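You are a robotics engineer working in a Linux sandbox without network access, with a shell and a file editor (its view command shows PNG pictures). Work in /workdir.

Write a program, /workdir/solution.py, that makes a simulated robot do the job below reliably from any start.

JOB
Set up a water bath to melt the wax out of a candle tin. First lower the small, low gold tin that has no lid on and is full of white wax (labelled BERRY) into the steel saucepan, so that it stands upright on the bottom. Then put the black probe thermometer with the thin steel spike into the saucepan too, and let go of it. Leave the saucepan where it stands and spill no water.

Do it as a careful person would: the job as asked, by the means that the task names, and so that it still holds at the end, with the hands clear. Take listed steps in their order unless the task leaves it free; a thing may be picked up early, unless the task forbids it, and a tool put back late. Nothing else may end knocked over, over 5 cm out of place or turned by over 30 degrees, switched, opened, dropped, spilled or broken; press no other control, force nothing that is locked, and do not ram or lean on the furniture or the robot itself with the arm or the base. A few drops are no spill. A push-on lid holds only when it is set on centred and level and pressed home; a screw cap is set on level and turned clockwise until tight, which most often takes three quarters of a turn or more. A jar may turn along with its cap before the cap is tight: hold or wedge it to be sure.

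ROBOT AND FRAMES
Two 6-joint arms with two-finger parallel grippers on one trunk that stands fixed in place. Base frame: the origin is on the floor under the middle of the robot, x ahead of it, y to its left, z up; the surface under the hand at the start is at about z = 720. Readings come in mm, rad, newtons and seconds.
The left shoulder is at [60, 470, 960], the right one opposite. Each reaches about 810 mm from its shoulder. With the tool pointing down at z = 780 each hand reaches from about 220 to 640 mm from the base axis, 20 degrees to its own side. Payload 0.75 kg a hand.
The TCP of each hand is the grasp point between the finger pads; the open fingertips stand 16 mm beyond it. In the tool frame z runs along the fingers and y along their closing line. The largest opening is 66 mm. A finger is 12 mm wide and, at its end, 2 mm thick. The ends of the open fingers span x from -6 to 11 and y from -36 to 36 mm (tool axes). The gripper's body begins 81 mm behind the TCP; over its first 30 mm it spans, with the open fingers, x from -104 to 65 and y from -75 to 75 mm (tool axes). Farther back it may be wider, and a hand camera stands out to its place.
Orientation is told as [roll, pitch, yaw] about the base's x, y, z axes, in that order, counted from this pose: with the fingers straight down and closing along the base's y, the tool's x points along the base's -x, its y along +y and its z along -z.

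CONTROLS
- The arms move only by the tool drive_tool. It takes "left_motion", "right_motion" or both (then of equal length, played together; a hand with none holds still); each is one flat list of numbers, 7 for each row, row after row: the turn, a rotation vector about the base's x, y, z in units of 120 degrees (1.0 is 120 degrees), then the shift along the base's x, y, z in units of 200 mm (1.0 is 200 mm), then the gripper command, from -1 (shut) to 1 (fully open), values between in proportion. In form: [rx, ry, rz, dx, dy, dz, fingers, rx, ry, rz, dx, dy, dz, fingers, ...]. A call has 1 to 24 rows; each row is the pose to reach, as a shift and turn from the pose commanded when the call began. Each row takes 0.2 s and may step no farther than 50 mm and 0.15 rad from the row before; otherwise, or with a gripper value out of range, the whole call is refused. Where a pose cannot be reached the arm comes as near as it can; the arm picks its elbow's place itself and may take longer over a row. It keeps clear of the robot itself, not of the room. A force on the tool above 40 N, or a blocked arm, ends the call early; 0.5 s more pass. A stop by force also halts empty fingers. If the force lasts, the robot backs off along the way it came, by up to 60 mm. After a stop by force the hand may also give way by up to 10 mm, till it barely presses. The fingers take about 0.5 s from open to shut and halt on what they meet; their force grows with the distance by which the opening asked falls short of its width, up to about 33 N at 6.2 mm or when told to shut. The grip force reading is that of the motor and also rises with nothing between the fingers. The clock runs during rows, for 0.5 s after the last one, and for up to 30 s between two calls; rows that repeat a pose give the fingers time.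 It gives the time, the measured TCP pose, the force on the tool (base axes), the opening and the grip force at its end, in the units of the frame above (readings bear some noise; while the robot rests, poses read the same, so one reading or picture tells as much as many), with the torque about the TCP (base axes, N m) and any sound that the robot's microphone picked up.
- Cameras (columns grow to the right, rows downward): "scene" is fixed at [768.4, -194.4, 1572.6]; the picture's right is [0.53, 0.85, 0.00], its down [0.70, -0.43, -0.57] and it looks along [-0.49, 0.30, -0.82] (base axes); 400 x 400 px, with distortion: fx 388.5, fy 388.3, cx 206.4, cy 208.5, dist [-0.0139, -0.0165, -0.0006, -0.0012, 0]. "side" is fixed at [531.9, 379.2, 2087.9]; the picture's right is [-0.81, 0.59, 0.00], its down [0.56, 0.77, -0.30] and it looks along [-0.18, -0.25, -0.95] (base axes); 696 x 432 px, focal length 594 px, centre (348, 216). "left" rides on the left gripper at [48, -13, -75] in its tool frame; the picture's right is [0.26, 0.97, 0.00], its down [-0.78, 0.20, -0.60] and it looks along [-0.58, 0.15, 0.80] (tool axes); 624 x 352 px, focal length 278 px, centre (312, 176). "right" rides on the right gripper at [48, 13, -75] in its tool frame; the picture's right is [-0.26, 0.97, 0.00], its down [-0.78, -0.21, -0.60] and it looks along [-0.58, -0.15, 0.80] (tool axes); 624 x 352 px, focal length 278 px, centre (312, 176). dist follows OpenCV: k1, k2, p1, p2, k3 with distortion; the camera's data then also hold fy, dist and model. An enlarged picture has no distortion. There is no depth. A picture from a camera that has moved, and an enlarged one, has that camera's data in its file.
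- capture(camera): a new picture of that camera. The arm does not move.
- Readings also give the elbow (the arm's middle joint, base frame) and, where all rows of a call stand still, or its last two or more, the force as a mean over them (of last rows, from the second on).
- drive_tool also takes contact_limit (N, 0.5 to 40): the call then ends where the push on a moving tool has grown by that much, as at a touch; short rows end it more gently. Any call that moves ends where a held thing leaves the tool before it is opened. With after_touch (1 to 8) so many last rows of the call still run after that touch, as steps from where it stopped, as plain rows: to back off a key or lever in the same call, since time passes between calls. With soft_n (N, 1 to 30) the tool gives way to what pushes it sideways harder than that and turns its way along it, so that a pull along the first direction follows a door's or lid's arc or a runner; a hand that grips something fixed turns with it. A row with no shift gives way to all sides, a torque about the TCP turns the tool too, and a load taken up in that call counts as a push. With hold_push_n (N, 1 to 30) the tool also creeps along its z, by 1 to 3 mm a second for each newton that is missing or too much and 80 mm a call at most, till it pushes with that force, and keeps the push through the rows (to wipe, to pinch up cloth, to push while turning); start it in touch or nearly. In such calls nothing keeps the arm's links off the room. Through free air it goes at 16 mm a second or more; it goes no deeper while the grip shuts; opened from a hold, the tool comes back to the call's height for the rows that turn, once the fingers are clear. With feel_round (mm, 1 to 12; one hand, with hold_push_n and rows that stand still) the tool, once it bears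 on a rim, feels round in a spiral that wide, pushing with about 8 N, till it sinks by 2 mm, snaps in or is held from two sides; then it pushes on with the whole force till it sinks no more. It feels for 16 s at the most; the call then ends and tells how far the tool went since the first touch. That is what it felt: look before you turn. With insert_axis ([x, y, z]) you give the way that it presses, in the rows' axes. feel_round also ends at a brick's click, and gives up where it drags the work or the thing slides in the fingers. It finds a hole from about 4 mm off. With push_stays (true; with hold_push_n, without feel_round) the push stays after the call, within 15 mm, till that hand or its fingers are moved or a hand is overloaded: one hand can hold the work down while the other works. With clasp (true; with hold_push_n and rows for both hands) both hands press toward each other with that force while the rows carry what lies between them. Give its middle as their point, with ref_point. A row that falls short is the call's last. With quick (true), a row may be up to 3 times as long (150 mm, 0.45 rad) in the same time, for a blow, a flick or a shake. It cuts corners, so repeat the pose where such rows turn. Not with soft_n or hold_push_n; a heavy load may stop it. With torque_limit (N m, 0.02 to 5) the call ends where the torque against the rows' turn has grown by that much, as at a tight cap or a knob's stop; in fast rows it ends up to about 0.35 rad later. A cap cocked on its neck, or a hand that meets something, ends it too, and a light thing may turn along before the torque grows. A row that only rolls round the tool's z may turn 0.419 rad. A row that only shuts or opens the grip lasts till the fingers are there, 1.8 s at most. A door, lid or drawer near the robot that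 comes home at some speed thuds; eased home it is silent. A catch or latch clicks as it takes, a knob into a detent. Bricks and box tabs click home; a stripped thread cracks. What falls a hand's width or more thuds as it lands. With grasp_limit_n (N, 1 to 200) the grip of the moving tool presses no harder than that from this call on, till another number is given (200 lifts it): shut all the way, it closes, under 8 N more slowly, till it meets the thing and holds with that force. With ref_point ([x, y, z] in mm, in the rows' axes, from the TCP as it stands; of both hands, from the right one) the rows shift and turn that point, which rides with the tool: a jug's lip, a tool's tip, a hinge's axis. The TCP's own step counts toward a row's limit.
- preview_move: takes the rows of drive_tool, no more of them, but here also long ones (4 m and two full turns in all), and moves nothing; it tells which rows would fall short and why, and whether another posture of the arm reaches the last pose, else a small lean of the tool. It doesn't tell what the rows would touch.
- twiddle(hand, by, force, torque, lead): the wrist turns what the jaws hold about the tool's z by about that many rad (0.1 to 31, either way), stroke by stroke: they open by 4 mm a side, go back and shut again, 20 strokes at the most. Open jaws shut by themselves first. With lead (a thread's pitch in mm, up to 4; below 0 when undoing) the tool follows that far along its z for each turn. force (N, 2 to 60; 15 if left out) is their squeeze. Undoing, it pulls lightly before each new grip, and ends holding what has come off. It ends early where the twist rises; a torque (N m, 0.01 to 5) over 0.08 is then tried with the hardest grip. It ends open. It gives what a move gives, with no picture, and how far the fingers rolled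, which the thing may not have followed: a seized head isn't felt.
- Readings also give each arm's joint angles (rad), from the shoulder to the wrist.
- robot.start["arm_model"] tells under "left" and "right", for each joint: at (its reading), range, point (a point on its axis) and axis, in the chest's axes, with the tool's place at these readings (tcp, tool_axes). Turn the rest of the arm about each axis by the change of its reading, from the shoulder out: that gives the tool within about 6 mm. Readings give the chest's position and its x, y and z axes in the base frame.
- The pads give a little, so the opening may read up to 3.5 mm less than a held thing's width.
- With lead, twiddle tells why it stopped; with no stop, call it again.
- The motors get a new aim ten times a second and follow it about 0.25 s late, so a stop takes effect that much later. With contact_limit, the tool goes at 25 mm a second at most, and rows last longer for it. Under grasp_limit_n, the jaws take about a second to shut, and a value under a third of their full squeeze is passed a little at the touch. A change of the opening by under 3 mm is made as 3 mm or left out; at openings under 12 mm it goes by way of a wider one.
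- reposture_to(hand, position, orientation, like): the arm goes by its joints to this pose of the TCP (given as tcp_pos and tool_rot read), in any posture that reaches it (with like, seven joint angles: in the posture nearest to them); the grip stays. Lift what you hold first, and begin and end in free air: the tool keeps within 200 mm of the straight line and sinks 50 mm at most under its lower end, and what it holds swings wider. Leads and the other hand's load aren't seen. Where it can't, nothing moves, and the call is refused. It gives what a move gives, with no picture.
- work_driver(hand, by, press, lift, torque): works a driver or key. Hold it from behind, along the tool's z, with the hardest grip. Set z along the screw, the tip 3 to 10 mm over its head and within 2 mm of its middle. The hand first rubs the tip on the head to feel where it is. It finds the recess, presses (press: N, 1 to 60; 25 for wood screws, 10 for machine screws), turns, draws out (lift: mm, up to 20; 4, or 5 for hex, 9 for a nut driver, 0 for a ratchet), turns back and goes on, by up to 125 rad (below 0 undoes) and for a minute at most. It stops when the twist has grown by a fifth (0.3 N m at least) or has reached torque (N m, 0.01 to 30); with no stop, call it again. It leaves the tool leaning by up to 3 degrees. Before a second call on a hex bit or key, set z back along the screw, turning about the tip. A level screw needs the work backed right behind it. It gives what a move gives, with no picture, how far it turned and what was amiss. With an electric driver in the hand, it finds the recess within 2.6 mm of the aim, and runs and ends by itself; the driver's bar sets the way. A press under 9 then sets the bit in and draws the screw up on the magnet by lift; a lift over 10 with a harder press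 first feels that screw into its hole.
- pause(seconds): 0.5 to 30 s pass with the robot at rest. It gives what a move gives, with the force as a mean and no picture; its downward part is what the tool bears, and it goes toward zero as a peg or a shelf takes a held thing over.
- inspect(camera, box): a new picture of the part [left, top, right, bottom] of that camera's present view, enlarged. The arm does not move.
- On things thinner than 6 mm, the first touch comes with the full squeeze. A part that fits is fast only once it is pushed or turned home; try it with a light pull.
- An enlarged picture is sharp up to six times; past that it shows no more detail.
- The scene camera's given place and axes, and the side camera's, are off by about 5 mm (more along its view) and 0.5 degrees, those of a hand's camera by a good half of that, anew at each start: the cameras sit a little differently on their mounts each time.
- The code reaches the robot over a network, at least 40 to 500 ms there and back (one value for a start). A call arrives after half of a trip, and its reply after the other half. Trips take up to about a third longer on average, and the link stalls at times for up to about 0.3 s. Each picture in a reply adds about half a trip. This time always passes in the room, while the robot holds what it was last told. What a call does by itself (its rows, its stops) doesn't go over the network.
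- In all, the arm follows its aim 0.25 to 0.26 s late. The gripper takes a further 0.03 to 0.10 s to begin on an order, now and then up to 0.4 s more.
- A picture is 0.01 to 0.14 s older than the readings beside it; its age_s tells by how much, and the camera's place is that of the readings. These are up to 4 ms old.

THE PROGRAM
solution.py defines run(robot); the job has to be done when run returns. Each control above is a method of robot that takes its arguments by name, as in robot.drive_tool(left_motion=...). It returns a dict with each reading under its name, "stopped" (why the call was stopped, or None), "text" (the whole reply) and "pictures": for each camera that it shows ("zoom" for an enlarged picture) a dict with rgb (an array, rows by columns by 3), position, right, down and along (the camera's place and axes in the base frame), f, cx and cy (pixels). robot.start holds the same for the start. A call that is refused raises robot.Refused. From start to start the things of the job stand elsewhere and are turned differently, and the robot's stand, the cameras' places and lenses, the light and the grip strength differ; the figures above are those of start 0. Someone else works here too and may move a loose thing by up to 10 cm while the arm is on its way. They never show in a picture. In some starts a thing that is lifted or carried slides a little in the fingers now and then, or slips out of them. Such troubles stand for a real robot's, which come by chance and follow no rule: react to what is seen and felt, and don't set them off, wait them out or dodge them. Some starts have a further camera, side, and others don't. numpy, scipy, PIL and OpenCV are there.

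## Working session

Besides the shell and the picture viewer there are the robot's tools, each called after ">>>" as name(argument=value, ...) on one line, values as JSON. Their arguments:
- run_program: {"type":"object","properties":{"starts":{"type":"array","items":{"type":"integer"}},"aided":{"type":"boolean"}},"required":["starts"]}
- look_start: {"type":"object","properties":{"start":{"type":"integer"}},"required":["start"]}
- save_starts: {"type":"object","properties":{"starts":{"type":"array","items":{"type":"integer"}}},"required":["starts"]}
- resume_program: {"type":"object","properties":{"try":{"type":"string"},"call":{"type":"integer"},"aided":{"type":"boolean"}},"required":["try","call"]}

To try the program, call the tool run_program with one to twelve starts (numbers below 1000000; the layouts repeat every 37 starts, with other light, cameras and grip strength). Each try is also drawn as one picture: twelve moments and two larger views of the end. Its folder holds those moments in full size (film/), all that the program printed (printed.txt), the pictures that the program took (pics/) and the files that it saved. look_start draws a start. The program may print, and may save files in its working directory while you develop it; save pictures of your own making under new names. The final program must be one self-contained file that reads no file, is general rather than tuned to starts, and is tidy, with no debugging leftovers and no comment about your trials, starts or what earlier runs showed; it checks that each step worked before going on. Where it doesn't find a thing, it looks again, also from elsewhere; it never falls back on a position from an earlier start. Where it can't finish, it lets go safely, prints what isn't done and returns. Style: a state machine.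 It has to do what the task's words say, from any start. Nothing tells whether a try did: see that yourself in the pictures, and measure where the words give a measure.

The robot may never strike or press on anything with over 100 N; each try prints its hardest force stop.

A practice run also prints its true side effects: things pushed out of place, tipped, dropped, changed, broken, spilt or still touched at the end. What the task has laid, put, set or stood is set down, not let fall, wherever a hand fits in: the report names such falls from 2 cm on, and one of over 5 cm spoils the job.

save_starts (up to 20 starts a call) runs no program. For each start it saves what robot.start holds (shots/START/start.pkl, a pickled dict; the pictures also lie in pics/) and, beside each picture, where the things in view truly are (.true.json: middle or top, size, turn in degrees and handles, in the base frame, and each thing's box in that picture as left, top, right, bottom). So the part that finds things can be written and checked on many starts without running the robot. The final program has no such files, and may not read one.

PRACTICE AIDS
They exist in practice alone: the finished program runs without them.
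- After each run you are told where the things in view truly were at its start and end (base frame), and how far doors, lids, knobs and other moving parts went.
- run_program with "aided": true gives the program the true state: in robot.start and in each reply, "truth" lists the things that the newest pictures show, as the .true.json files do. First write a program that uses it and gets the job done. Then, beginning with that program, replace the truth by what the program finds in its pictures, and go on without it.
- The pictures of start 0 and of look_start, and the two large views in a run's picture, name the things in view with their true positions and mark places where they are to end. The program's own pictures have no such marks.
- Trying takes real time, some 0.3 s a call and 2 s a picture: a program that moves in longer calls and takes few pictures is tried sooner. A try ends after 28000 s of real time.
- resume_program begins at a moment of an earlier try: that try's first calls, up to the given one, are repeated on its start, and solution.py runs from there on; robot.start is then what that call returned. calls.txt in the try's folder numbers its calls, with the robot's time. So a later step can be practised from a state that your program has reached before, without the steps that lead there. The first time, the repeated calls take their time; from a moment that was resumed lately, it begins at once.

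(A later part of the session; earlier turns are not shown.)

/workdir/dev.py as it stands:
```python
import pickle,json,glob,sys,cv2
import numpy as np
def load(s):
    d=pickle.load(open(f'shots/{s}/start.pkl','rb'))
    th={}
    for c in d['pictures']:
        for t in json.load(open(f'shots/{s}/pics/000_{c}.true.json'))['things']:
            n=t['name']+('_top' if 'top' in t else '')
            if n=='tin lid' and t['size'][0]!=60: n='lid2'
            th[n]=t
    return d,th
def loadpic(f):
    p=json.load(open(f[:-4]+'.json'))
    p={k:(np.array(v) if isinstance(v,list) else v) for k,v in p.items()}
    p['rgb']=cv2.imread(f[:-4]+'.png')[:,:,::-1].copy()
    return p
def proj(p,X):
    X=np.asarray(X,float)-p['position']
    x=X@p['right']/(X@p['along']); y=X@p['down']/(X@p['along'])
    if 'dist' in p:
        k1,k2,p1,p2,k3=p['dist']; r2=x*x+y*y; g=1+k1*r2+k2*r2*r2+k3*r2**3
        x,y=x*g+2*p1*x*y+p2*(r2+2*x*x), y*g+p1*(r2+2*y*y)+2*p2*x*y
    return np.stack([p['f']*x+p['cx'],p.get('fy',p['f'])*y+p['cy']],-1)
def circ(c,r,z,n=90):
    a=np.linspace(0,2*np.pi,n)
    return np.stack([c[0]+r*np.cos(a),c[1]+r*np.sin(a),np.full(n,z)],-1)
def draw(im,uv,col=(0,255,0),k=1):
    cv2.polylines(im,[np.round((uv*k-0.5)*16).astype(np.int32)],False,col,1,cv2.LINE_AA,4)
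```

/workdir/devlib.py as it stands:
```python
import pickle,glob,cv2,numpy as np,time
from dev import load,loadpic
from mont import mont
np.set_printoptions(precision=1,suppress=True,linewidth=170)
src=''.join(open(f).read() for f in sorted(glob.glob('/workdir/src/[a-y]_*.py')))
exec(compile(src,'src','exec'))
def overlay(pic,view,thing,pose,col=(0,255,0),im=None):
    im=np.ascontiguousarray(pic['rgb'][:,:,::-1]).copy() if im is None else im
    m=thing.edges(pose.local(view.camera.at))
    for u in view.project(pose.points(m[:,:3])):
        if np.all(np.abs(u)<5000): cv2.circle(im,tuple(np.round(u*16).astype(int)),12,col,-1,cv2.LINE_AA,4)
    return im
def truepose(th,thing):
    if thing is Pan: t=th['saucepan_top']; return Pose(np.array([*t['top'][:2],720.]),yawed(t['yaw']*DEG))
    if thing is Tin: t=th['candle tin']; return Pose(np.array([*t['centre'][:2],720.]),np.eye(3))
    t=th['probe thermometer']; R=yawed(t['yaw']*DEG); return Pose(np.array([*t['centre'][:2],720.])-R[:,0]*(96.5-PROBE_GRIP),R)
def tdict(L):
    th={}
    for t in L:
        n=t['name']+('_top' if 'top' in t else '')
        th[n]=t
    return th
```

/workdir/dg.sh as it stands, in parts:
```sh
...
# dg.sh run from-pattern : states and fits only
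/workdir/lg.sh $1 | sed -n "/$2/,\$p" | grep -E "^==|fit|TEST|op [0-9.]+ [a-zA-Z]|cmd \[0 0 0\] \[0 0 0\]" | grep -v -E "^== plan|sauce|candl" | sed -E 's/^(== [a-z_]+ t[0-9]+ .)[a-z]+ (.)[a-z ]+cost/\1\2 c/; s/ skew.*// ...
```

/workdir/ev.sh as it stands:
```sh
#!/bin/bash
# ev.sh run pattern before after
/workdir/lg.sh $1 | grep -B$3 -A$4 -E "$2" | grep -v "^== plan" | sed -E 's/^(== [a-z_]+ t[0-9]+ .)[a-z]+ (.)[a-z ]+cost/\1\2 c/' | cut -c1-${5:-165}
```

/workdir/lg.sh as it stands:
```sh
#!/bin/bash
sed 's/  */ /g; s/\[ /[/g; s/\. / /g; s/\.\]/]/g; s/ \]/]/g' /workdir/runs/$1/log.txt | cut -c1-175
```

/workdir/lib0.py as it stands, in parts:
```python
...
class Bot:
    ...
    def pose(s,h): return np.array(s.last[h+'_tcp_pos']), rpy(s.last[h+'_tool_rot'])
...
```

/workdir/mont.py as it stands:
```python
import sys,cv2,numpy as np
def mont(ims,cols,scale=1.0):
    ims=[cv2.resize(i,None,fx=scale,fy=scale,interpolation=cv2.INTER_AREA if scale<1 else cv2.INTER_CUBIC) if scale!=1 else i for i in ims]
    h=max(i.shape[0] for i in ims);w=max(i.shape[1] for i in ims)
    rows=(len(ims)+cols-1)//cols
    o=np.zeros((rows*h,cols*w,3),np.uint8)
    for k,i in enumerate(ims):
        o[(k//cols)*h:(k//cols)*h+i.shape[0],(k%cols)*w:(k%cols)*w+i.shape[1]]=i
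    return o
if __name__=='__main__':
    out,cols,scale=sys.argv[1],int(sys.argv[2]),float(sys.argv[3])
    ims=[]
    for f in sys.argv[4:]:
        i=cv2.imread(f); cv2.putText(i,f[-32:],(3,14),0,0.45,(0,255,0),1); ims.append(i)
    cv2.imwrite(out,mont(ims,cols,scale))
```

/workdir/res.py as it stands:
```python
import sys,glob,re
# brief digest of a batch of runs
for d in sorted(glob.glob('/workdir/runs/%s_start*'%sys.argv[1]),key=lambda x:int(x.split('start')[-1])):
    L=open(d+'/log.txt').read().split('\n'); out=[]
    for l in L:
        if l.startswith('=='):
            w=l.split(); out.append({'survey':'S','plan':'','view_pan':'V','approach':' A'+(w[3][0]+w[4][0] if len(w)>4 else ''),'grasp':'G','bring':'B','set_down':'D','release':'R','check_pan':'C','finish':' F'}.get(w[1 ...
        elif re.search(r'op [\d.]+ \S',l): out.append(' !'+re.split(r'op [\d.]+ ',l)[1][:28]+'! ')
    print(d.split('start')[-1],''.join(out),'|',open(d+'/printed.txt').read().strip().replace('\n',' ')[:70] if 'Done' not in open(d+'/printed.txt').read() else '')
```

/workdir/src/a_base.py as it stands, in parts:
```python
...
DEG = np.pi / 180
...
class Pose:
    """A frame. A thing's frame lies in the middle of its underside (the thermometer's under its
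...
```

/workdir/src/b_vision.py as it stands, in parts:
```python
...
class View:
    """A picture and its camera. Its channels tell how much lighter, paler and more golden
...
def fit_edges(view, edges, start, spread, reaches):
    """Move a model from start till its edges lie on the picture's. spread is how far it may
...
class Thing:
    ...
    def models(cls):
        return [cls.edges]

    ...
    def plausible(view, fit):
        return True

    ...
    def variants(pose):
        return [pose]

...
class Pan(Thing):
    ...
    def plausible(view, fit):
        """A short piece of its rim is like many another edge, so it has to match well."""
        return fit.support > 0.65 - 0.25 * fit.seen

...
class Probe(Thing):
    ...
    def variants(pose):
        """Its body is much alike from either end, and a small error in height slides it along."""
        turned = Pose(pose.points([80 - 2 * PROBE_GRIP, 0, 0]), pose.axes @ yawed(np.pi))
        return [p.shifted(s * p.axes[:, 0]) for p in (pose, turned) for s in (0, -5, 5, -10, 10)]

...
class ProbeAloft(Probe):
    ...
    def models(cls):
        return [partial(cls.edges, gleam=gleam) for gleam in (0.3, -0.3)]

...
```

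>>> run_program(starts=[38,43,44,57,58,59,60,62,86,87])

```text
start 38: the program ran to its end; ended at 189 s after 160 calls; force stops 0; side effects: none; picture: runs/013_start38/film.png
truly, at the start (base frame, mm): candle tin middle [544.0, -89.0, 738.0], turned 4.0 degrees; saucepan top [449.0, 273.0, 726.0], turned 178.0 degrees; probe thermometer middle [355.0, -199.0, 728.0], turned -159.0 degrees; saucepan middle [377.0, 275.0, 763.0], turned 178.0 degrees; tin lid middle [400.0, -300.0, 726.0], turned -90.0 degrees; crumpled tissue middle [605.0, 24.0, 729.0], its own corners [[578.0, 60.0, 726.0], [584.0, -3.0, 720.0], [632.0, -6.0, 720.0], [626.0, 49.0, 721.0]], 61% lying open
truly, at the end (base frame, mm): candle tin middle [436.0, 301.0, 744.0], turned -9.0 degrees; saucepan top [449.0, 273.0, 726.0], turned 178.0 degrees; probe thermometer middle [449.0, 258.0, 773.0], turned 26.0 degrees; saucepan middle [377.0, 275.0, 763.0], turned 178.0 degrees; thermometer power button middle [392.0, 232.0, 818.0], slid to -0.0 (shut 0.0, open 1.0); thermometer hold button middle [422.0, 247.0, 800.0], slid to -0.0 (shut 0.0, open 1.0); tin lid middle [400.0, -300.0, 726.0], turned -90.0 degrees
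truly, parts that move: thermometer hold button slides from 0 (shut) to 1 (open) mm: -0 at the start, -0 to -0 on the way, -0 at the end; thermometer power button slides from 0 (shut) to 1 (open) mm: -0 at the start, -0 to -0 on the way, -0 at the end; scale power button slides from 0 (shut) to 1 (open) mm: -0 at the start, -0 to -0 on the way, -0 at the end; scale tare button slides from 0 (shut) to 1 (open) mm: -0 at the start, -0 to -0 on the way, -0 at the end; scale light button slides from 0 (shut) to 1 (open) mm: -0 at the start, -0 to -0 on the way, -0 at the end; notebook cover turns from 0 (shut) to 178 (open) degrees: -0 at the start, -0 to -0 on the way, -0 at the end; lighter button slides from 0 (shut) to 4 (open) mm: -0 at the start, -0 to -0 on the way, -0 at the end; gas knob turns from 0 (shut) to -120 (open) degrees: -0 at the start, -0 to -0 on the way, -0 at the end
Done: the tin stands in the saucepan and the thermometer leans in it.
t189 surveys 1 approaches 5 grasps 4

start 43: the program ran to its end; ended at 239 s after 223 calls; force stops 0; side effects: none; picture: runs/013_start43/film.png
truly, at the start (base frame, mm): candle tin middle [270.0, -78.0, 738.0], turned -107.0 degrees; saucepan top [409.0, 102.0, 726.0], turned 165.0 degrees; probe thermometer middle [352.0, -270.0, 728.0], turned -4.0 degrees; saucepan middle [339.0, 121.0, 763.0], turned 165.0 degrees; tin lid middle [350.0, -350.0, 726.0], turned -90.0 degrees; spoon middle [540.0, -535.0, 729.0], turned 6.0 degrees; notebook cover middle [588.0, -390.0, 726.0], turned to -0.0 degrees (shut 0.0, open 178.0); notebook middle [588.0, -390.0, 723.0], turned -75.0 degrees; fresh tissue middle [529.0, -650.0, 721.0], its own corners [[481.0, -595.0, 721.0], [470.0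, -694.0, 720.0], [573.0, -705.0, 720.0], [582.0, -605.0, 720.0]], 100% lying open; crumpled tissue middle [555.0, -26.0, 729.0], its own corners [[528.0, 10.0, 726.0], [534.0, -53.0, 720.0], [582.0, -56.0, 720.0], [576.0, -1.0, 721.0]], 61% lying open; paper tissue middle [615.0, -337.0, 720.0], its own corners [[543.0, -323.0, 720.0], [597.0, -408.0, 720.0], [687.0, -351.0, 720.0], [633.0, -266.0, 720.0]], 100% lying open; tin lid middle [695.0, -650.0, 769.0], turned -50.0 degrees; tin lid middle [745.0, -565.0, 769.0], turned -90.0 degrees; lighter middle [644.0, 18.0, 726.0], turned -60.0 degrees
truly, at the end (base frame, mm): candle tin middle [407.0, 134.0, 744.0], turned 170.0 degrees; saucepan top [409.0, 102.0, 726.0], turned 165.0 degrees; probe thermometer middle [405.0, 91.0, 773.0], turned 13.0 degrees; saucepan middle [339.0, 121.0, 763.0], turned 165.0 degrees; tin lid middle [350.0, -350.0, 726.0], turned -90.0 degrees; spoon middle [540.0, -535.0, 729.0], turned 6.0 degrees; notebook cover middle [588.0, -390.0, 726.0], turned to -0.0 degrees (shut 0.0, open 178.0); notebook middle [588.0, -390.0, 723.0], turned -75.0 degrees; fresh tissue middle [529.0, -650.0, 721.0], its own corners [[481.0, -595.0, 721.0], [470.0, -694.0, 720.0], [573.0, -705.0, 720.0], [582.0, -605.0, 720.0]], 100% lying open
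truly, parts that move: notebook cover turns from 0 (shut) to 178 (open) degrees: -0 at the start, -0 to -0 on the way, -0 at the end; thermometer hold button slides from 0 (shut) to 1 (open) mm: -0 at the start, -0 to -0 on the way, -0 at the end; thermometer power button slides from 0 (shut) to 1 (open) mm: -0 at the start, -0 to -0 on the way, -0 at the end; scale power button slides from 0 (shut) to 1 (open) mm: -0 at the start, -0 to -0 on the way, -0 at the end; scale tare button slides from 0 (shut) to 1 (open) mm: -0 at the start, -0 to -0 on the way, -0 at the end; scale light button slides from 0 (shut) to 1 (open) mm: -0 at the start, -0 to -0 on the way, -0 at the end
Done: the tin stands in the saucepan and the thermometer leans in it.
t239 surveys 1 approaches 6 grasps 6 put_back put_back

start 44: the program ran to its end; ended at 139 s after 127 calls; force stops 0; side effects: none; picture: runs/013_start44/film.png
truly, at the start (base frame, mm): candle tin middle [344.0, -40.0, 738.0], turned -165.0 degrees; saucepan top [449.0, 208.0, 726.0], turned 167.0 degrees; probe thermometer middle [509.0, -76.0, 728.0], turned -1.0 degrees; saucepan middle [379.0, 224.0, 763.0], turned 167.0 degrees; thermometer power button middle [433.0, -74.0, 738.0], slid to -0.0 (shut 0.0, open 1.0); tin lid middle [400.0, -300.0, 726.0], turned -90.0 degrees; crumpled tissue middle [605.0, 24.0, 729.0], its own corners [[578.0, 60.0, 726.0], [584.0, -3.0, 720.0], [632.0, -6.0, 720.0], [626.0, 49.0, 721.0]], 61% lying open; scale power button middle [707.0, -133.0, 744.0], slid to -0.0 (shut 0.0, open 1.0); scale tare button middle [709.0, -150.0, 744.0], slid to -0.0 (shut 0.0, open 1.0); lighter middle [694.0, 68.0, 726.0], turned -60.0 degrees; scale light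 button middle [712.0, -167.0, 744.0], slid to -0.0 (shut 0.0, open 1.0)
truly, at the end (base frame, mm): candle tin middle [464.0, 185.0, 744.0], turned -165.0 degrees; saucepan top [449.0, 208.0, 726.0], turned 167.0 degrees; probe thermometer middle [438.0, 212.0, 773.0], turned 32.0 degrees; saucepan middle [379.0, 224.0, 763.0], turned 167.0 degrees; thermometer power button middle [386.0, 178.0, 818.0], slid to -0.0 (shut 0.0, open 1.0); tin lid middle [400.0, -300.0, 726.0], turned -90.0 degrees; thermometer hold button middle [414.0, 195.0, 800.0], slid to -0.0 (shut 0.0, open 1.0)
truly, parts that move: thermometer power button slides from 0 (shut) to 1 (open) mm: -0 at the start, -0 to -0 on the way, -0 at the end; scale power button slides from 0 (shut) to 1 (open) mm: -0 at the start, -0 to -0 on the way, -0 at the end; scale tare button slides from 0 (shut) to 1 (open) mm: -0 at the start, -0 to -0 on the way, -0 at the end; scale light button slides from 0 (shut) to 1 (open) mm: -0 at the start, -0 to -0 on the way, -0 at the end; thermometer hold button slides from 0 (shut) to 1 (open) mm: -0 at the start, -0 to -0 on the way, -0 at the end; notebook cover turns from 0 (shut) to 178 (open) degrees: -0 at the start, -0 to -0 on the way, -0 at the end; gas knob turns from 0 (shut) to -120 (open) degrees: -0 at the start, -0 to -0 on the way, -0 at the end
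Done: the tin stands in the saucepan and the thermometer leans in it.
t139 surveys 1 approaches 4 grasps 3

start 57: the program ran to its end; ended at 217 s after 175 calls; force stops 0; side effects: none; picture: runs/013_start57/film.png
truly, at the start (base frame, mm): candle tin middle [550.0, -104.0, 738.0], turned 100.0 degrees; saucepan top [477.0, 73.0, 726.0], turned 175.0 degrees; probe thermometer middle [357.0, -125.0, 728.0], turned 161.0 degrees; saucepan middle [405.0, 79.0, 763.0], turned 175.0 degrees; tin lid middle [450.0, -300.0, 726.0], turned -90.0 degrees
truly, at the end (base frame, mm): candle tin middle [447.0, 88.0, 744.0], turned -17.0 degrees; saucepan top [475.0, 74.0, 726.0], turned 175.0 degrees; probe thermometer middle [485.0, 80.0, 773.0], turned -100.0 degrees; saucepan middle [404.0, 80.0, 763.0], turned 175.0 degrees; tin lid middle [450.0, -300.0, 726.0], turned -90.0 degrees; thermometer power button middle [495.0, 141.0, 818.0], slid to -0.0 (shut 0.0, open 1.0)
truly, parts that move: thermometer hold button slides from 0 (shut) to 1 (open) mm: -0 at the start, -0 to -0 on the way, -0 at the end; thermometer power button slides from 0 (shut) to 1 (open) mm: -0 at the start, -0 to -0 on the way, -0 at the end; scale power button slides from 0 (shut) to 1 (open) mm: -0 at the start, -0 to -0 on the way, -0 at the end; scale tare button slides from 0 (shut) to 1 (open) mm: -0 at the start, -0 to -0 on the way, -0 at the end; scale light button slides from 0 (shut) to 1 (open) mm: -0 at the start, -0 to -0 on the way, -0 at the end; notebook cover turns from 0 (shut) to 178 (open) degrees: -0 at the start, -0 to -0 on the way, -0 at the end; lighter button slides from 0 (shut) to 4 (open) mm: -0 at the start, -0 to -0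 on the way, -0 at the end
Done: the tin stands in the saucepan and the thermometer leans in it.
t217 surveys 2 approaches 5 grasps 4 search

start 58: the program ran to its end; ended at 293 s after 198 calls; force stops 0; side effects: tin berry was dropped, not set down; candle tin was let fall 13 cm into its place; picture: runs/013_start58/film.png
truly, at the start (base frame, mm): candle tin middle [401.0, -42.0, 738.0], turned 165.0 degrees; saucepan top [314.0, 120.0, 726.0], turned 92.0 degrees; probe thermometer middle [357.0, -145.0, 728.0], turned -156.0 degrees; saucepan middle [312.0, 192.0, 763.0], turned 92.0 degrees; tin lid middle [300.0, -300.0, 726.0], turned -90.0 degrees; crumpled tissue middle [505.0, 24.0, 729.0], its own corners [[478.0, 60.0, 726.0], [484.0, -3.0, 720.0], [532.0, -6.0, 720.0], [526.0, 49.0, 721.0]], 61% lying open
truly, at the end (base frame, mm): candle tin middle [296.0, 100.0, 744.0], turned 148.0 degrees; saucepan top [314.0, 120.0, 726.0], turned 92.0 degrees; probe thermometer middle [314.0, 131.0, 773.0], turned -42.0 degrees; saucepan middle [312.0, 192.0, 763.0], turned 92.0 degrees; tin lid middle [300.0, -300.0, 726.0], turned -90.0 degrees; thermometer power button middle [268.0, 172.0, 818.0], slid to -0.0 (shut 0.0, open 1.0); spoon middle [490.0, -485.0, 729.0], turned 6.0 degrees; fresh tissue middle [479.0, -600.0, 721.0], its own corners [[430.0, -545.0, 721.0], [420.0, -644.0, 720.0], [523.0, -655.0, 720.0], [532.0, -556.0, 720.0]], 100% lying open; thermometer hold button middle [292.0, 150.0, 800.0], slid to -0.0 (shut 0.0, open 1.0); notebook cover middle [538.0, -340.0, 726.0], turned to -0.0 degrees (shut 0.0, open 178.0); notebook middle [538.0, -340.0, 723.0], turned -76.0 degrees
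truly, parts that move: thermometer hold button slides from 0 (shut) to 1 (open) mm: -0 at the start, -0 to -0 on the way, -0 at the end; thermometer power button slides from 0 (shut) to 1 (open) mm: -0 at the start, -0 to -0 on the way, -0 at the end; gas knob turns from 0 (shut) to -120 (open) degrees: -0 at the start, -0 to -0 on the way, -0 at the end; scale power button slides from 0 (shut) to 1 (open) mm: -0 at the start, -0 to -0 on the way, -0 at the end; scale tare button slides from 0 (shut) to 1 (open) mm: -0 at the start, -0 to -0 on the way, -0 at the end; scale light button slides from 0 (shut) to 1 (open) mm: -0 at the start, -0 to -0 on the way, -0 at the end; lighter button slides from 0 (shut) to 4 (open) mm: -0 at the start, -0 to -0 on the way, -0 at the end; notebook cover turns from 0 (shut) to 178 (open) degrees: -0 at the start, -0 to -0 on the way, -0 at the end
The candle tin has fallen into the saucepan before it could be set down.
Done: the tin stands in the saucepan and the thermometer leans in it.
t292 surveys 2 approaches 5 grasps 5 lost recover lost recover search

start 59: the program ran to its end; ended at 187 s after 156 calls; force stops 0; side effects: none; picture: runs/013_start59/film.png
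truly, at the start (base frame, mm): candle tin middle [475.0, 34.0, 738.0], turned 33.0 degrees; saucepan top [458.0, 219.0, 726.0], turned 87.0 degrees; probe thermometer middle [278.0, -90.0, 728.0], turned -170.0 degrees; saucepan middle [461.0, 291.0, 763.0], turned 87.0 degrees; tin lid middle [400.0, -250.0, 726.0], turned -90.0 degrees
truly, at the end (base frame, mm): candle tin middle [435.0, 208.0, 744.0], turned 6.0 degrees; saucepan top [458.0, 219.0, 726.0], turned 87.0 degrees; probe thermometer middle [460.0, 231.0, 773.0], turned -41.0 degrees; saucepan middle [461.0, 291.0, 763.0], turned 87.0 degrees; thermometer power button middle [413.0, 272.0, 818.0], slid to -0.0 (shut 0.0, open 1.0); thermometer hold button middle [438.0, 250.0, 800.0], slid to -0.0 (shut 0.0, open 1.0); tin lid middle [400.0, -250.0, 726.0], turned -90.0 degrees; fresh tissue middle [579.0, -550.0, 721.0], its own corners [[531.0, -495.0, 721.0], [520.0, -594.0, 720.0], [623.0, -605.0, 720.0], [632.0, -505.0, 720.0]], 100% lying open
truly, parts that move: thermometer hold button slides from 0 (shut) to 1 (open) mm: -0 at the start, -0 to -0 on the way, -0 at the end; thermometer power button slides from 0 (shut) to 1 (open) mm: -0 at the start, -0 to -0 on the way, -0 at the end; lighter button slides from 0 (shut) to 4 (open) mm: -0 at the start, -0 to -0 on the way, -0 at the end; scale power button slides from 0 (shut) to 1 (open) mm: -0 at the start, -0 to -0 on the way, -0 at the end; scale tare button slides from 0 (shut) to 1 (open) mm: -0 at the start, -0 to -0 on the way, -0 at the end; scale light button slides from 0 (shut) to 1 (open) mm: -0 at the start, -0 to -0 on the way, -0 at the end; notebook cover turns from 0 (shut) to 178 (open) degrees: -0 at the start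, -0 to -0 on the way, -0 at the end; gas knob turns from 0 (shut) to -120 (open) degrees: -0 at the start, -0 to -0 on the way, -0 at the end
Done: the tin stands in the saucepan and the thermometer leans in it.
t187 surveys 2 approaches 5 grasps 3 search

start 60: the program ran to its end; ended at 123 s after 119 calls; force stops 0; side effects: none; picture: runs/013_start60/film.png
truly, at the start (base frame, mm): candle tin middle [473.0, -138.0, 738.0], turned 73.0 degrees; saucepan top [372.0, 61.0, 726.0], turned 80.0 degrees; probe thermometer middle [279.0, -114.0, 728.0], turned -170.0 degrees; saucepan middle [384.0, 132.0, 763.0], turned 80.0 degrees; crumpled tissue middle [555.0, 24.0, 729.0], its own corners [[528.0, 60.0, 726.0], [534.0, -3.0, 720.0], [582.0, -6.0, 720.0], [576.0, 49.0, 721.0]], 61% lying open; lighter middle [644.0, 68.0, 726.0], turned -60.0 degrees; tin lid middle [350.0, -300.0, 726.0], turned -90.0 degrees
truly, at the end (base frame, mm): candle tin middle [357.0, 42.0, 744.0], turned 86.0 degrees; saucepan top [370.0, 59.0, 726.0], turned 82.0 degrees; probe thermometer middle [378.0, 69.0, 773.0], turned 171.0 degrees; saucepan middle [380.0, 130.0, 763.0], turned 82.0 degrees; tin lid middle [350.0, -300.0, 726.0], turned -90.0 degrees; spoon middle [540.0, -485.0, 729.0], turned 6.0 degrees; fresh tissue middle [529.0, -600.0, 721.0], its own corners [[480.0, -545.0, 721.0], [470.0, -644.0, 720.0], [573.0, -655.0, 720.0], [582.0, -556.0, 720.0]], 100% lying open
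truly, parts that move: thermometer power button slides from 0 (shut) to 1 (open) mm: -0 at the start, -0 to -0 on the way, -0 at the end; thermometer hold button slides from 0 (shut) to 1 (open) mm: -0 at the start, -0 to -0 on the way, -0 at the end; scale power button slides from 0 (shut) to 1 (open) mm: -0 at the start, -0 to -0 on the way, -0 at the end; scale tare button slides from 0 (shut) to 1 (open) mm: -0 at the start, -0 to -0 on the way, -0 at the end; notebook cover turns from 0 (shut) to 178 (open) degrees: -0 at the start, -0 to -0 on the way, -0 at the end; scale light button slides from 0 (shut) to 1 (open) mm: -0 at the start, -0 to -0 on the way, -0 at the end; lighter button slides from 0 (shut) to 4 (open) mm: -0 at the start, -0 to -0 on the way, -0 at the end
Done: the tin stands in the saucepan and the thermometer leans in it.
t123 surveys 2 approaches 3 grasps 3 put_back

start 62: the program ran to its end; ended at 171 s after 153 calls; force stops 0; side effects: none; picture: runs/013_start62/film.png
truly, at the start (base frame, mm): candle tin middle [569.0, -160.0, 738.0], turned 152.0 degrees; saucepan top [577.0, 238.0, 726.0], turned -178.0 degrees; probe thermometer middle [327.0, -246.0, 728.0], turned -106.0 degrees; saucepan middle [505.0, 235.0, 763.0], turned -178.0 degrees; crumpled tissue middle [655.0, 24.0, 729.0], its own corners [[628.0, 60.0, 726.0], [634.0, -3.0, 720.0], [682.0, -6.0, 720.0], [676.0, 49.0, 721.0]], 61% lying open
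truly, at the end (base frame, mm): candle tin middle [555.0, 268.0, 744.0], turned 167.0 degrees; saucepan top [572.0, 240.0, 726.0], turned -177.0 degrees; probe thermometer middle [569.0, 230.0, 773.0], turned 26.0 degrees; saucepan middle [500.0, 236.0, 763.0], turned -177.0 degrees; tin lid middle [450.0, -300.0, 726.0], turned -90.0 degrees; thermometer power button middle [513.0, 203.0, 818.0], slid to -0.0 (shut 0.0, open 1.0); thermometer hold button middle [543.0, 218.0, 800.0], slid to -0.0 (shut 0.0, open 1.0)
truly, parts that move: thermometer power button slides from 0 (shut) to 1 (open) mm: -0 at the start, -0 to -0 on the way, -0 at the end; thermometer hold button slides from 0 (shut) to 1 (open) mm: -0 at the start, -0 to -0 on the way, -0 at the end; scale tare button slides from 0 (shut) to 1 (open) mm: -0 at the start, -0 to -0 on the way, -0 at the end; scale power button slides from 0 (shut) to 1 (open) mm: -0 at the start, -0 to -0 on the way, -0 at the end; scale light button slides from 0 (shut) to 1 (open) mm: -0 at the start, -0 to -0 on the way, -0 at the end; notebook cover turns from 0 (shut) to 178 (open) degrees: -0 at the start, -0 to -0 on the way, -0 at the end; lighter button slides from 0 (shut) to 4 (open) mm: -0 at the start, -0 to -0 on the way, -0 at the end; gas knob turns from 0 (shut) to -120 (open) degrees: -0 at the start, -0 to -0 on the way, -0 at the end
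Done: the tin stands in the saucepan and the thermometer leans in it.
t171 surveys 1 approaches 4 grasps 4

start 86: the program ran to its end; ended at 1237 s after 947 calls; force stops 0; side effects: none; picture: runs/013_start86/film.png
truly, at the start (base frame, mm): candle tin middle [381.0, -17.0, 738.0], turned 29.0 degrees; saucepan top [502.0, 281.0, 726.0], turned -178.0 degrees; probe thermometer middle [567.0, -79.0, 728.0], turned -53.0 degrees; saucepan middle [430.0, 278.0, 763.0], turned -178.0 degrees; tin lid middle [400.0, -250.0, 726.0], turned -90.0 degrees; crumpled tissue middle [605.0, 74.0, 729.0], its own corners [[578.0, 110.0, 726.0], [584.0, 47.0, 720.0], [632.0, 44.0, 720.0], [626.0, 99.0, 721.0]], 61% lying open; scale power button middle [707.0, -83.0, 744.0], slid to -0.0 (shut 0.0, open 1.0); scale tare button middle [710.0, -100.0, 744.0], slid to -0.0 (shut 0.0, open 1.0); scale light button middle [712.0, -117.0, 744.0], slid to -0.0 (shut 0.0, open 1.0)
truly, at the end (base frame, mm): candle tin middle [509.0, 255.0, 744.0], turned 28.0 degrees; saucepan top [502.0, 281.0, 726.0], turned -178.0 degrees; probe thermometer middle [362.0, -1.0, 728.0], turned -35.0 degrees; saucepan middle [430.0, 278.0, 763.0], turned -178.0 degrees; tin lid middle [400.0, -250.0, 726.0], turned -90.0 degrees; fresh tissue middle [579.0, -550.0, 721.0], its own corners [[531.0, -495.0, 721.0], [520.0, -594.0, 720.0], [623.0, -605.0, 720.0], [632.0, -505.0, 720.0]], 100% lying open
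truly, parts that move: scale power button slides from 0 (shut) to 1 (open) mm: -0 at the start, -0 to -0 on the way, -0 at the end; scale tare button slides from 0 (shut) to 1 (open) mm: -0 at the start, -0 to -0 on the way, -0 at the end; scale light button slides from 0 (shut) to 1 (open) mm: -0 at the start, -0 to -0 on the way, -0 at the end; thermometer power button slides from 0 (shut) to 1 (open) mm: -0 at the start, -0 to -0 on the way, -0 at the end; thermometer hold button slides from 0 (shut) to 1 (open) mm: -0 at the start, -0 to -0 on the way, -0 at the end; lighter button slides from 0 (shut) to 4 (open) mm: -0 at the start, -0 to -0 on the way, -0 at the end; notebook cover turns from 0 (shut) to 178 (open) degrees: -0 at the start, -0 to -0 on the way, -0 at the end; gas knob turns from 0 (shut) to -120 (open) degrees: -0 at the start, -0 to -0 on the way, -0 at the end
Not done: not seen to be in the saucepan: thermometer
t1237 surveys 41 approaches 57 grasps 7 search search search search search search put_back put_back search search search search search search search search search search search search search search search search search search search search search search search search search search search search search search search search search put_back search put_back put_back

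start 87: the program ran to its end; ended at 129 s after 104 calls; force stops 0; side effects: none; picture: runs/013_start87/film.png
truly, at the start (base frame, mm): candle tin middle [558.0, -114.0, 738.0], turned -77.0 degrees; saucepan top [388.0, 39.0, 726.0], turned 89.0 degrees; probe thermometer middle [279.0, -177.0, 728.0], turned 148.0 degrees; saucepan middle [389.0, 111.0, 763.0], turned 89.0 degrees; tin lid middle [400.0, -350.0, 726.0], turned -90.0 degrees; crumpled tissue middle [605.0, -26.0, 729.0], its own corners [[578.0, 10.0, 726.0], [584.0, -53.0, 720.0], [632.0, -56.0, 720.0], [626.0, -1.0, 721.0]], 61% lying open; lighter middle [694.0, 18.0, 726.0], turned -60.0 degrees; scale power button middle [707.0, -183.0, 744.0], slid to -0.0 (shut 0.0, open 1.0); scale tare button middle [709.0, -200.0, 744.0], slid to -0.0 (shut 0.0, open 1.0)
truly, at the end (base frame, mm): candle tin middle [413.0, 34.0, 744.0], turned -78.0 degrees; saucepan top [388.0, 38.0, 726.0], turned 89.0 degrees; probe thermometer middle [376.0, 27.0, 773.0], turned 104.0 degrees; saucepan middle [389.0, 110.0, 763.0], turned 89.0 degrees; tin lid middle [400.0, -350.0, 726.0], turned -90.0 degrees
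truly, parts that move: scale power button slides from 0 (shut) to 1 (open) mm: -0 at the start, -0 to -0 on the way, -0 at the end; scale tare button slides from 0 (shut) to 1 (open) mm: -0 at the start, -0 to -0 on the way, -0 at the end; thermometer power button slides from 0 (shut) to 1 (open) mm: -0 at the start, -0 to -0 on the way, -0 at the end; thermometer hold button slides from 0 (shut) to 1 (open) mm: -0 at the start, -0 to -0 on the way, -0 at the end; scale light button slides from 0 (shut) to 1 (open) mm: -0 at the start, -0 to -0 on the way, -0 at the end; lighter button slides from 0 (shut) to 4 (open) mm: -0 at the start, -0 to -0 on the way, -0 at the end; notebook cover turns from 0 (shut) to 178 (open) degrees: -0 at the start, -0 to -0 on the way, -0 at the end
Done: the tin stands in the saucepan and the thermometer leans in it.
t129 surveys 2 approaches 3 grasps 2 recover search
```

```bash
cd /workdir && cp -r src src_v4 && python3 res.py 013 | cut -c1-400; ./ev.sh 013_start58 "stopped in row" 12 2 175 | head -50
```

```text
38 S Arc ArcGBDRV AlcGBDRC ArtGBDR AltGBDRC F | 
43 SV ArcG <put_back>R ArcGBDR AlcG <put_back>R AlcGBDRC ArtGBDR AltGBDRC F | 
44 SV Alc AlcGBDRC ArtGBDR AltGBDRC F | 
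57 S Arc <search>S ArcGBDRV AlcGBDRC ArtGBDR AltGBDRC F | 
58 S ArcGBDRV AlcGB !stopped in row 9 (left hand)!  <lost> <recover>C ArtGBDR AltG <lost> <recover> <search>S AltGBDRC F | 
59 SV Alc <search>S Alc AlcGBDRC ArtGBDR AltGBDRC F | 
60 SV ArcG <put_back> !stopped in row 1 (right hand! RS ArcGBDRC ArtGBDRC F | 
62 S ArcGBDRV AlcGBDRC ArtGBDR AltGBDRC F | 
86 S <search>SV AlcGBDRC Art Art <search>S Art Art <search>S Art Art <search>S Art Art <search>S Art Art <search>S ArtG <put_back>R ArtG <put_back>R Art <search>S Art <search>S Art <search>S Art <search>S Art <search>S Art Art <search>S Art <search>S Art <search>S Art <search>S Art <search>S Art <search>S Art <search>S Art <search>S Art <search>S Art <search>S Art Art <search>S Art <search>S Art <
87 SV ArcGBDRC Art <recover> <search>S ArtGBDRC F | 
 l t73 cmd [-0.9 3.1 -18.1] [1.5 0.8 0.1] got [-2.2 2.5 -15.4] [1 0.7 0.1] at [276.9 -34.6 770.1] F [-7 18 4] op 66.0 
 fit o021 candl ok sup 0.83 seen 1.00 [278.3 -37.4 720.9] d [0.1 -0.4 0.2] n [0 0] yaw 90
 l t75 cmd [1.4 0.2 -20.4] [0.5 0.2 -0] got [0.1 1.8 -23.4] [1 0.2 -0.1] at [277 -32.8 746.7] F [-7 18 6] op 66.0 
 fit o022 candl ok sup 0.94 seen 0.81 [277.7 -36.3 718.9] d [-0.6 1.1 -2] n [0 0] yaw 90
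== grasp t75 lc c 3.4 src [277.7 -36.3 718.9] hold [3 0 25.8] [0 0 0] place [316 140.3 728.6] -90 skew [-0.5 1.1 0]
 l t77 cmd [0 0 0] [0 0 0] got [2 -1.6 -0.2] [-0.3 -0.1 -0.1] at [279 -34.4 746.5] F [-2 3 6] op 56.8 
 l t79 cmd [0 0 35] [0 0 0] got [-3.3 7.8 8.4] [2.5 1 -0.1] at [275.7 -26.6 754.9] F [-1 -1 -10] op 56.8 
 l t80 cmd [3.3 -7.8 26.6] [-2.5 -1 0] got [3.4 -8.7 27.2] [-2.4 -0.7 0.3] at [279.1 -35.3 782.1] F [4 -13 -8] op 56.8 
 fit o023 candl ok sup 0.86 seen 0.71 [278.9 -39.8 755.3] d [-0 -2.7 0.9] n [0.6 0.3] yaw 90
 fit o023 candl ok sup 0.86 seen 0.71 [278.9 -39.8 755.2] d [-0.1 -2.6 7.8] n [0.6 0.2] yaw 90
== bring t80 lc c 3.4 src [277.7 -36.3 718.9] hold [4.4 0.1 26.8] [-0.4 -0.6 -0.2] place [316 140.3 728.6] -90 skew [-0.5 1.1 0]
 l t83 cmd [0 0 102.9] [0 0 0] got [3.8 -7.2 100.6] [-0.1 -0.2 0] at [282.9 -42.5 882.7] F [-1 1 -9] op 56.8 
 l t86 cmd [16.1 149.1 2.3] [1.3 -1.4 -60.1] got [16.6 146.8 18.8] [-2.5 2.4 -59.9] at [299.5 104.3 901.5] F [0 0 -2] op 0.0 stopped in row 9 (left hand): the held thing left 
== lost t86 lc c 3.4 src [277.7 -36.3 718.9] hold [4.4 0.1 26.8] [-0.4 -0.6 -0.2] place [295.3 104.3 728.6] 30 skew [-0.5 1.1 0]
 l t89 cmd [0 0 0] [0 0 0] got [-0.1 0 0.1] [0.1 -0.1 -0] at [299.4 104.3 901.6] F [-1 3 -1] op 66.0 
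```

```bash
cd /workdir && ./lg.sh 013_start86 | grep -E "^==|fit" | grep -v "== plan" | sed -E 's/^(== [a-z_]+ t[0-9]+ .)[a-z]+ (.)[a-z ]+cost/\1\2 c/' | cut -c1-150 | sed -n '/rt c/,$p' | head -60
```

```text
== approach t69 rt c 18.9 src [538.8 -35.5 720] hold [3 -2.7 23.9] [15 0 0] place [320 40 720] 0 skew [0 0 0]
 fit o033 therm ok sup 0.77 seen 1.00 [548.7 -34.6 715.9] d [9.9 0.9 -4.1] n [0 0] yaw -50
 fit o033 therm NO sup 0.24 seen 0.70 [531.8 -228 726.8] d [1 -12.5 6.8] n [0 0] yaw -80
 fit o033 therm ok sup 0.74 seen 1.00 [548.7 -34.6 715.9] d [1.9 2.9 -4.1] n [0 0] yaw -50
 fit o034 therm NO sup 0.80 seen 0.92 [544.8 -35.2 705.9] d [-3.9 -0.6 -10] n [-1.8 2.2] yaw -50
 fit o034 therm ok sup 0.50 seen 0.36 [551.7 -206 725.3] d [-9 8.6 9.4] n [-1.1 5.4] yaw -78
== approach t80 rt c 7.6 src [551.5 -205.1 725.3] hold [1.7 -0.9 20.4] [5 -7 0.3] place [320 20 720] 0 skew [0 0 0]
 fit o035 therm NO sup 0.19 seen 1.00 [548.3 -205.8 727.9] d [-3.1 -0.8 2.7] n [0 0] yaw -74
 fit o035 therm NO sup 0.24 seen 0.76 [456.8 -391.5 724.8] d [-2.7 -12.4 -0.5] n [0 0] yaw 72
 fit o035 therm NO sup 0.34 seen 0.70 [483.7 -291.5 716.3] d [-5.8 -4.4 -9] n [0 0] yaw -102
== search t88 rt c 7.6 src [551.5 -205.1 725.3] hold [1.7 -0.9 20.4] [5 -7 0.3] place [320 20 720] 0 skew [0 0 0]
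== survey t94 rt c 7.6 src [551.5 -205.1 725.3] hold [1.7 -0.9 20.4] [5 -7 0.3] place [320 20 720] 0 skew [0 0 0]
 fit o037 therm NO sup 0.28 seen 1.00 [565.3 439.5 720] d [-6.7 3.5 0] n [0 0] yaw -1
 fit o038 therm NO sup 0.24 seen 1.00 [680.3 441 720] d [-7.7 3 0] n [0 0] yaw -3
 fit o039 therm NO sup 0.29 seen 1.00 [571 439.6 720] d [-3 3.6 0] n [0 0] yaw -1
 fit o040 therm NO sup 0.33 seen 1.00 [704.2 432.6 720] d [-9.8 -5.4 0] n [0 0] yaw 1
 fit o042 therm ok sup 0.87 seen 1.00 [538.8 -35.5 720] d [-1.2 -1.5 0] n [0 0] yaw -53
== approach t94 rt c 18.9 src [538.8 -35.5 720] hold [3 -2.7 23.9] [15 0 0] place [320 40 720] 0 skew [0 0 0]
 fit o043 therm ok sup 0.73 seen 1.00 [548.1 -34.5 715.3] d [9.3 1 -4.7] n [0 0] yaw -50
 fit o043 therm NO sup 0.25 seen 0.69 [523.3 -214.6 729.4] d [-1.5 0.9 9.4] n [0 0] yaw -80
 fit o043 therm ok sup 0.73 seen 1.00 [548 -34.5 715.4] d [3.2 1 -4.6] n [0 0] yaw -50
 fit o044 therm NO sup 0.81 seen 0.90 [545.6 -35.3 705.8] d [-2.5 -0.8 -9.5] n [-1.7 2] yaw -50
 fit o044 therm ok sup 0.48 seen 0.35 [557.6 -217.2 726] d [-6.5 -0.7 10.7] n [-1.1 5.1] yaw -78
== approach t114 rt c 7.8 src [557.4 -216.4 726] hold [1.7 -0.9 20.4] [5 -7 0.3] place [320 20 720] 0 skew [0 0 0]
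 fit o045 therm NO sup 0.22 seen 1.00 [547.6 -206.9 728.3] d [-9.9 9.4 2.3] n [0 0] yaw -73
 fit o045 therm NO sup 0.24 seen 0.76 [465.2 -396.8 726.5] d [-0.2 -4.5 0.5] n [0 0] yaw 72
 fit o045 therm NO sup 0.34 seen 0.69 [490.7 -299.5 723] d [-6.7 -3.2 -3] n [0 0] yaw -102
== search t121 rt c 7.8 src [557.4 -216.4 726] hold [1.7 -0.9 20.4] [5 -7 0.3] place [320 20 720] 0 skew [0 0 0]
== survey t128 rt c 7.8 src [557.4 -216.4 726] hold [1.7 -0.9 20.4] [5 -7 0.3] place [320 20 720] 0 skew [0 0 0]
 fit o047 therm NO sup 0.28 seen 1.00 [568.9 439.5 720] d [2.9 3.5 0] n [0 0] yaw -1
 fit o048 therm NO sup 0.26 seen 1.00 [577.5 439.6 720] d [5.5 3.6 0] n [0 0] yaw -2
 fit o049 therm NO sup 0.34 seen 1.00 [703.7 432.9 720] d [-8.3 -5.1 0] n [0 0] yaw 1
 fit o050 therm NO sup 0.29 seen 1.00 [561.6 439.6 720] d [1.6 3.6 0] n [0 0] yaw -2
 fit o052 therm ok sup 0.87 seen 1.00 [538.8 -35.5 720] d [-1.2 -1.5 0] n [0 0] yaw -53
== approach t128 rt c 18.9 src [538.8 -35.5 720] hold [3 -2.7 23.9] [15 0 0] place [320 40 720] 0 skew [0 0 0]
 fit o053 therm ok sup 0.68 seen 1.00 [548.7 -33.8 716.1] d [9.9 1.7 -3.9] n [0 0] yaw -50
 fit o053 therm NO sup 0.24 seen 0.72 [526.1 -214.9 728.3] d [-0.7 -1.3 8.3] n [0 0] yaw -80
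 fit o053 therm ok sup 0.77 seen 1.00 [548.7 -33.8 716.4] d [1.9 1.7 -3.6] n [0 0] yaw -50
 fit o054 therm NO sup 0.80 seen 0.92 [545.2 -35.7 706] d [-3.5 -1.9 -10.4] n [-1.6 2] yaw -50
 fit o054 therm ok sup 0.49 seen 0.35 [555.7 -217.8 727.4] d [-5 -6 11.1] n [-1.2 5.5] yaw -78
== approach t147 rt c 7.7 src [555.5 -216.8 727.4] hold [1.7 -0.9 20.4] [5 -7 0.3] place [320 20 720] 0 skew [0 0 0]
 fit o055 therm NO sup 0.17 seen 1.00 [547.2 -206.2 731.2] d [-8.3 10.6 3.8] n [0 0] yaw -73
 fit o055 therm NO sup 0.24 seen 0.76 [461.2 -407.4 729.7] d [-2.3 -12.5 2.3] n [0 0] yaw 72
 fit o055 therm NO sup 0.34 seen 0.60 [492.8 -280.4 741.3] d [1.3 10.5 13.9] n [0 0] yaw 76
== search t155 rt c 7.7 src [555.5 -216.8 727.4] hold [1.7 -0.9 20.4] [5 -7 0.3] place [320 20 720] 0 skew [0 0 0]
== survey t162 rt c 7.7 src [555.5 -216.8 727.4] hold [1.7 -0.9 20.4] [5 -7 0.3] place [320 20 720] 0 skew [0 0 0]
 fit o057 therm NO sup 0.27 seen 1.00 [571.8 439.6 720] d [1.8 3.6 0] n [0 0] yaw -1
 fit o058 therm NO sup 0.22 seen 1.00 [680 441.1 720] d [-8 3.1 0] n [0 0] yaw -3
 fit o059 therm NO sup 0.29 seen 1.00 [571.3 439.6 720] d [1.3 3.6 0] n [0 0] yaw -1
 fit o060 therm NO sup 0.23 seen 1.00 [716.7 444 720] d [4.7 6 0] n [0 0] yaw -5
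 fit o062 therm NO sup 0.32 seen 1.00 [793 283.1 720] d [-1 1.1 0] n [0 0] yaw -157
 fit o063 therm ok sup 0.87 seen 1.00 [538.8 -35.5 720] d [-1.2 -1.5 0] n [0 0] yaw -53
== approach t162 rt c 18.9 src [538.8 -35.5 720] hold [3 -2.7 23.9] [15 0 0] place [320 40 720] 0 skew [0 0 0]
 fit o064 therm ok sup 0.76 seen 1.00 [548.9 -34.5 715] d [10.1 1 -5] n [0 0] yaw -50
 fit o064 therm NO sup 0.24 seen 0.70 [527.8 -222.2 729.5] d [1 -12.6 9.5] n [0 0] yaw -80
 fit o064 therm ok sup 0.75 seen 1.00 [549 -34.5 714.6] d [2.2 3 -5.4] n [0 0] yaw -50
 fit o065 therm NO sup 0.81 seen 0.90 [545.3 -35.5 705.5] d [-3.6 -1 -9.5] n [-1.8 2.2] yaw -50
 fit o065 therm ok sup 0.49 seen 0.35 [558.4 -209.7 726.2] d [-6.5 -1.2 11.2] n [-1.2 5.8] yaw -78
== approach t183 rt c 7.8 src [558.2 -208.7 726.1] hold [3 -0.9 19.3] [5 0 0] place [320 20 720] 0 skew [0 0 0]
 fit o066 therm NO sup 0.18 seen 1.00 [550.6 -204 733.4] d [-7.6 4.7 7.3] n [0 0] yaw -75
```

```bash
cd /workdir && grep -n -i -B1 -A3 "left the\|stopped" runs/013_start58/calls.txt | cut -c1-160 | head -20; sed -n '1,4p;60,75p' runs/013_start58/calls.txt | cut -c1-140; python3 mont.py v/m1.png 2 0.8 runs/013_start86/o033.jpg runs/013_start86/o034.jpg runs/013_start86/o035.jpg runs/013_start86/o044.jpg
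```

```text
1 0.3 s capture
2 1.0 s inspect
3 1.8 s inspect
4 3.6 s inspect
60 82.9 s drive_tool
61 86.3 s drive_tool
62 86.7 s capture
63 88.9 s drive_tool
64 90.3 s drive_tool
65 91.4 s drive_tool
66 91.9 s capture
67 92.5 s capture
68 96.9 s drive_tool
69 102.3 s drive_tool
70 105.0 s drive_tool
71 106.5 s drive_tool
72 106.9 s capture
73 109.1 s drive_tool
74 110.3 s drive_tool
75 110.8 s capture
```

View /workdir/v/m1.png

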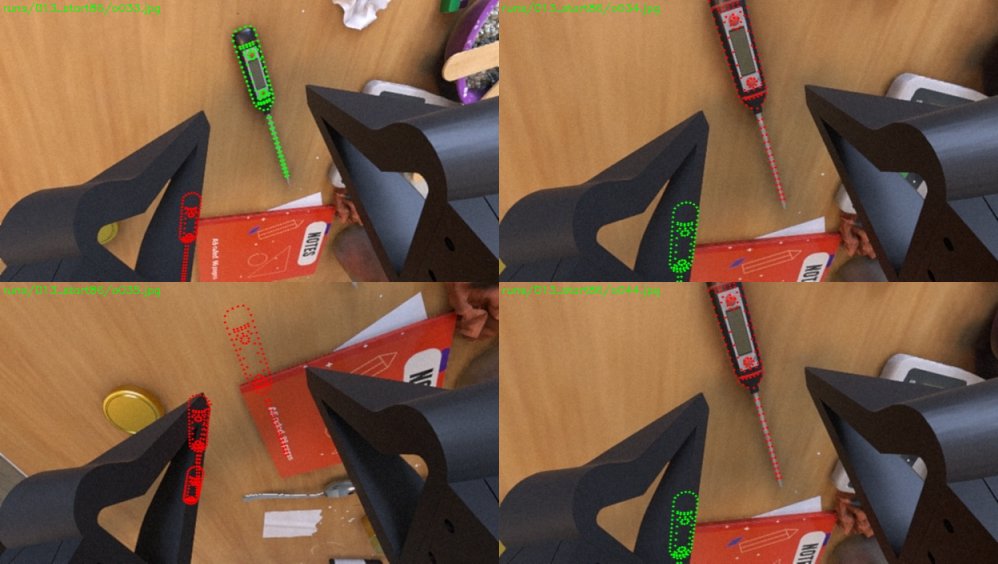

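```bash
cd /workdir && cat > u24.py <<'E'
from devlib import *
import sys
def views(run):
    P=pickle.load(open('runs/%s/views.pkl'%run,'rb')); return P
def getview(P,n):
    pic,at,ax,hid=P['views'][n-1]; return View(pic,Pose(at,ax),hid),pic
if __name__=='__main__':
    P=views('013_start86'); ims=[]
    for n,name,starts,spread,g,ok in P['calls']:
        if n in (34,44) and len(starts)==1:
            v,pic=getview(P,n); s=Pose(*starts[0])
            for T in (Probe,ProbeFaceDown):
                for e in T.models():
                    for st in Probe.variants(s)[:5]:
                        f=fit_edges(v,e,st,spread,T.reaches); print(n,T.__name__,'%.2f %.2f'%(f.support,f.seen),f.pose.at,f.pose.axes[:2,2]/DEG,T.plausible(v,f))
                    break
            f=fit_edges(v,Probe.edges,s,spread,Probe.reaches)
            ims+= [overlay(pic,v,Probe,s)[:280,170:450],overlay(pic,v,Probe,f.pose)[:280,170:450]]
    cv2.imwrite('v/m1.png',mont(ims[:2],2,2))
E
python3 u24.py; ./lg.sh 013_start86 | grep -E "^==" | grep -v "== plan" | grep -E "grasp|put_back" | cut -c1-170 | sed -n '2,20p'
```

```text
34 Probe 0.56 0.96 [547.5 -38.6 706.8] [-0.  0.] True
34 Probe 0.87 0.90 [543.  -34.1 709.5] [-3.1  3.8] True
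34 Probe 0.54 0.96 [549.1 -40.  704.5] [ 2.3 -2.7] True
34 Probe 0.87 0.90 [543.  -34.1 709.4] [-3.1  3.8] True
34 Probe 0.54 0.96 [549.1 -40.  704.4] [ 2.3 -2.7] True
34 ProbeFaceDown 0.80 0.92 [544.8 -35.2 705.9] [-1.8  2.2] False
34 ProbeFaceDown 0.92 0.86 [543.7 -34.3 707.4] [-4.1  5. ] False
34 ProbeFaceDown 0.69 0.94 [549.3 -40.1 704.2] [ 2.  -2.3] False
34 ProbeFaceDown 0.92 0.86 [543.7 -34.3 707.4] [-4.1  5. ] False
34 ProbeFaceDown 0.67 0.98 [550.4 -41.2 702.7] [ 3.6 -4.2] False
44 Probe 0.57 0.95 [548.6 -38.9 705.8] [ 0.2 -0.3] True
44 Probe 0.87 0.89 [543.7 -34.3 709.6] [-3.1  3.8] True
44 Probe 0.57 0.95 [548.7 -39.  705.7] [ 0. -0.] True
44 Probe 0.87 0.89 [543.7 -34.3 709.6] [-3.1  3.7] True
44 Probe 0.52 0.96 [550.2 -40.7 705.3] [ 1.1 -1.3] True
44 ProbeFaceDown 0.81 0.90 [545.6 -35.3 705.8] [-1.7  2. ] False
44 ProbeFaceDown 0.92 0.84 [544.6 -34.5 707. ] [-4.3  5.2] False
44 ProbeFaceDown 0.69 0.94 [550.  -40.1 703.9] [ 2.  -2.3] False
44 ProbeFaceDown 0.92 0.84 [544.6 -34.5 707. ] [-4.3  5.2] False
44 ProbeFaceDown 0.69 0.94 [550.1 -40.2 703.8] [ 2.  -2.3] False
== grasp t260 right thermometer cost 18.9 src [539 -28.1 712.6] hold [3 -2.7 23.9] [15 0 0] place [320 40 720] 0 skew [6 -0.3 0]
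== put_back t265 right thermometer cost 18.9 src [539 -28.1 712.6] hold [1.8 -7.6 27.4] [16.3 -2.3 -0.5] place [320 40 720] 0 skew [6 -0.3 0]
== grasp t296 right thermometer cost 20.4 src [530.3 -33.8 706.6] hold [5.3 -2.7 23.6] [14.9 13.9 -1.8] place [320 40 720] -15 skew [4.1 -0 0]
== put_back t300 right thermometer cost 20.4 src [530.3 -33.8 706.6] hold [6.2 -7.6 29.1] [14.7 13.5 0.8] place [320 40 720] -15 skew [4.1 -0 0]
== grasp t1071 right thermometer cost 18.4 src [522.6 -41.2 707.7] hold [5.3 -2.7 23.6] [14.9 13.9 -1.8] place [320 40 720] -15 skew [3.5 0.1 0]
== put_back t1075 right thermometer cost 18.4 src [522.6 -41.2 707.7] hold [5.9 -8.2 30.3] [14.9 13.2 1] place [320 40 720] -15 skew [3.5 0.1 0]
== grasp t1126 right thermometer cost 13.1 src [514.6 -48.9 709.9] hold [4.2 -1.8 21.7] [10 7 -0.6] place [320 20 720] 0 skew [5.1 -0.6 0]
== put_back t1130 right thermometer cost 13.1 src [514.6 -48.9 709.9] hold [4.8 -5.2 26.9] [10.3 5 -0.4] place [320 20 720] 0 skew [5.1 -0.6 0]
== grasp t1163 right thermometer cost 13.2 src [507.3 -48.5 708.1] hold [5.4 -1.8 21.5] [10 14 -1.2] place [320 40 720] -30 skew [3.6 0.3 0]
== grasp t1206 left thermometer cost 3.4 src [317.2 25.2 721.5] hold [1.7 0 19.1] [0 -7 0] place [554.4 324.4 797] -150 skew [3.2 3.8 0]
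== put_back t1217 left thermometer cost 3.4 src [317.2 25.2 721.5] hold [1.6 0.5 17.5] [-0.2 -7.8 -0.2] place [544.4 319.8 795.6] -150 skew [3.2 3.8 0]
```

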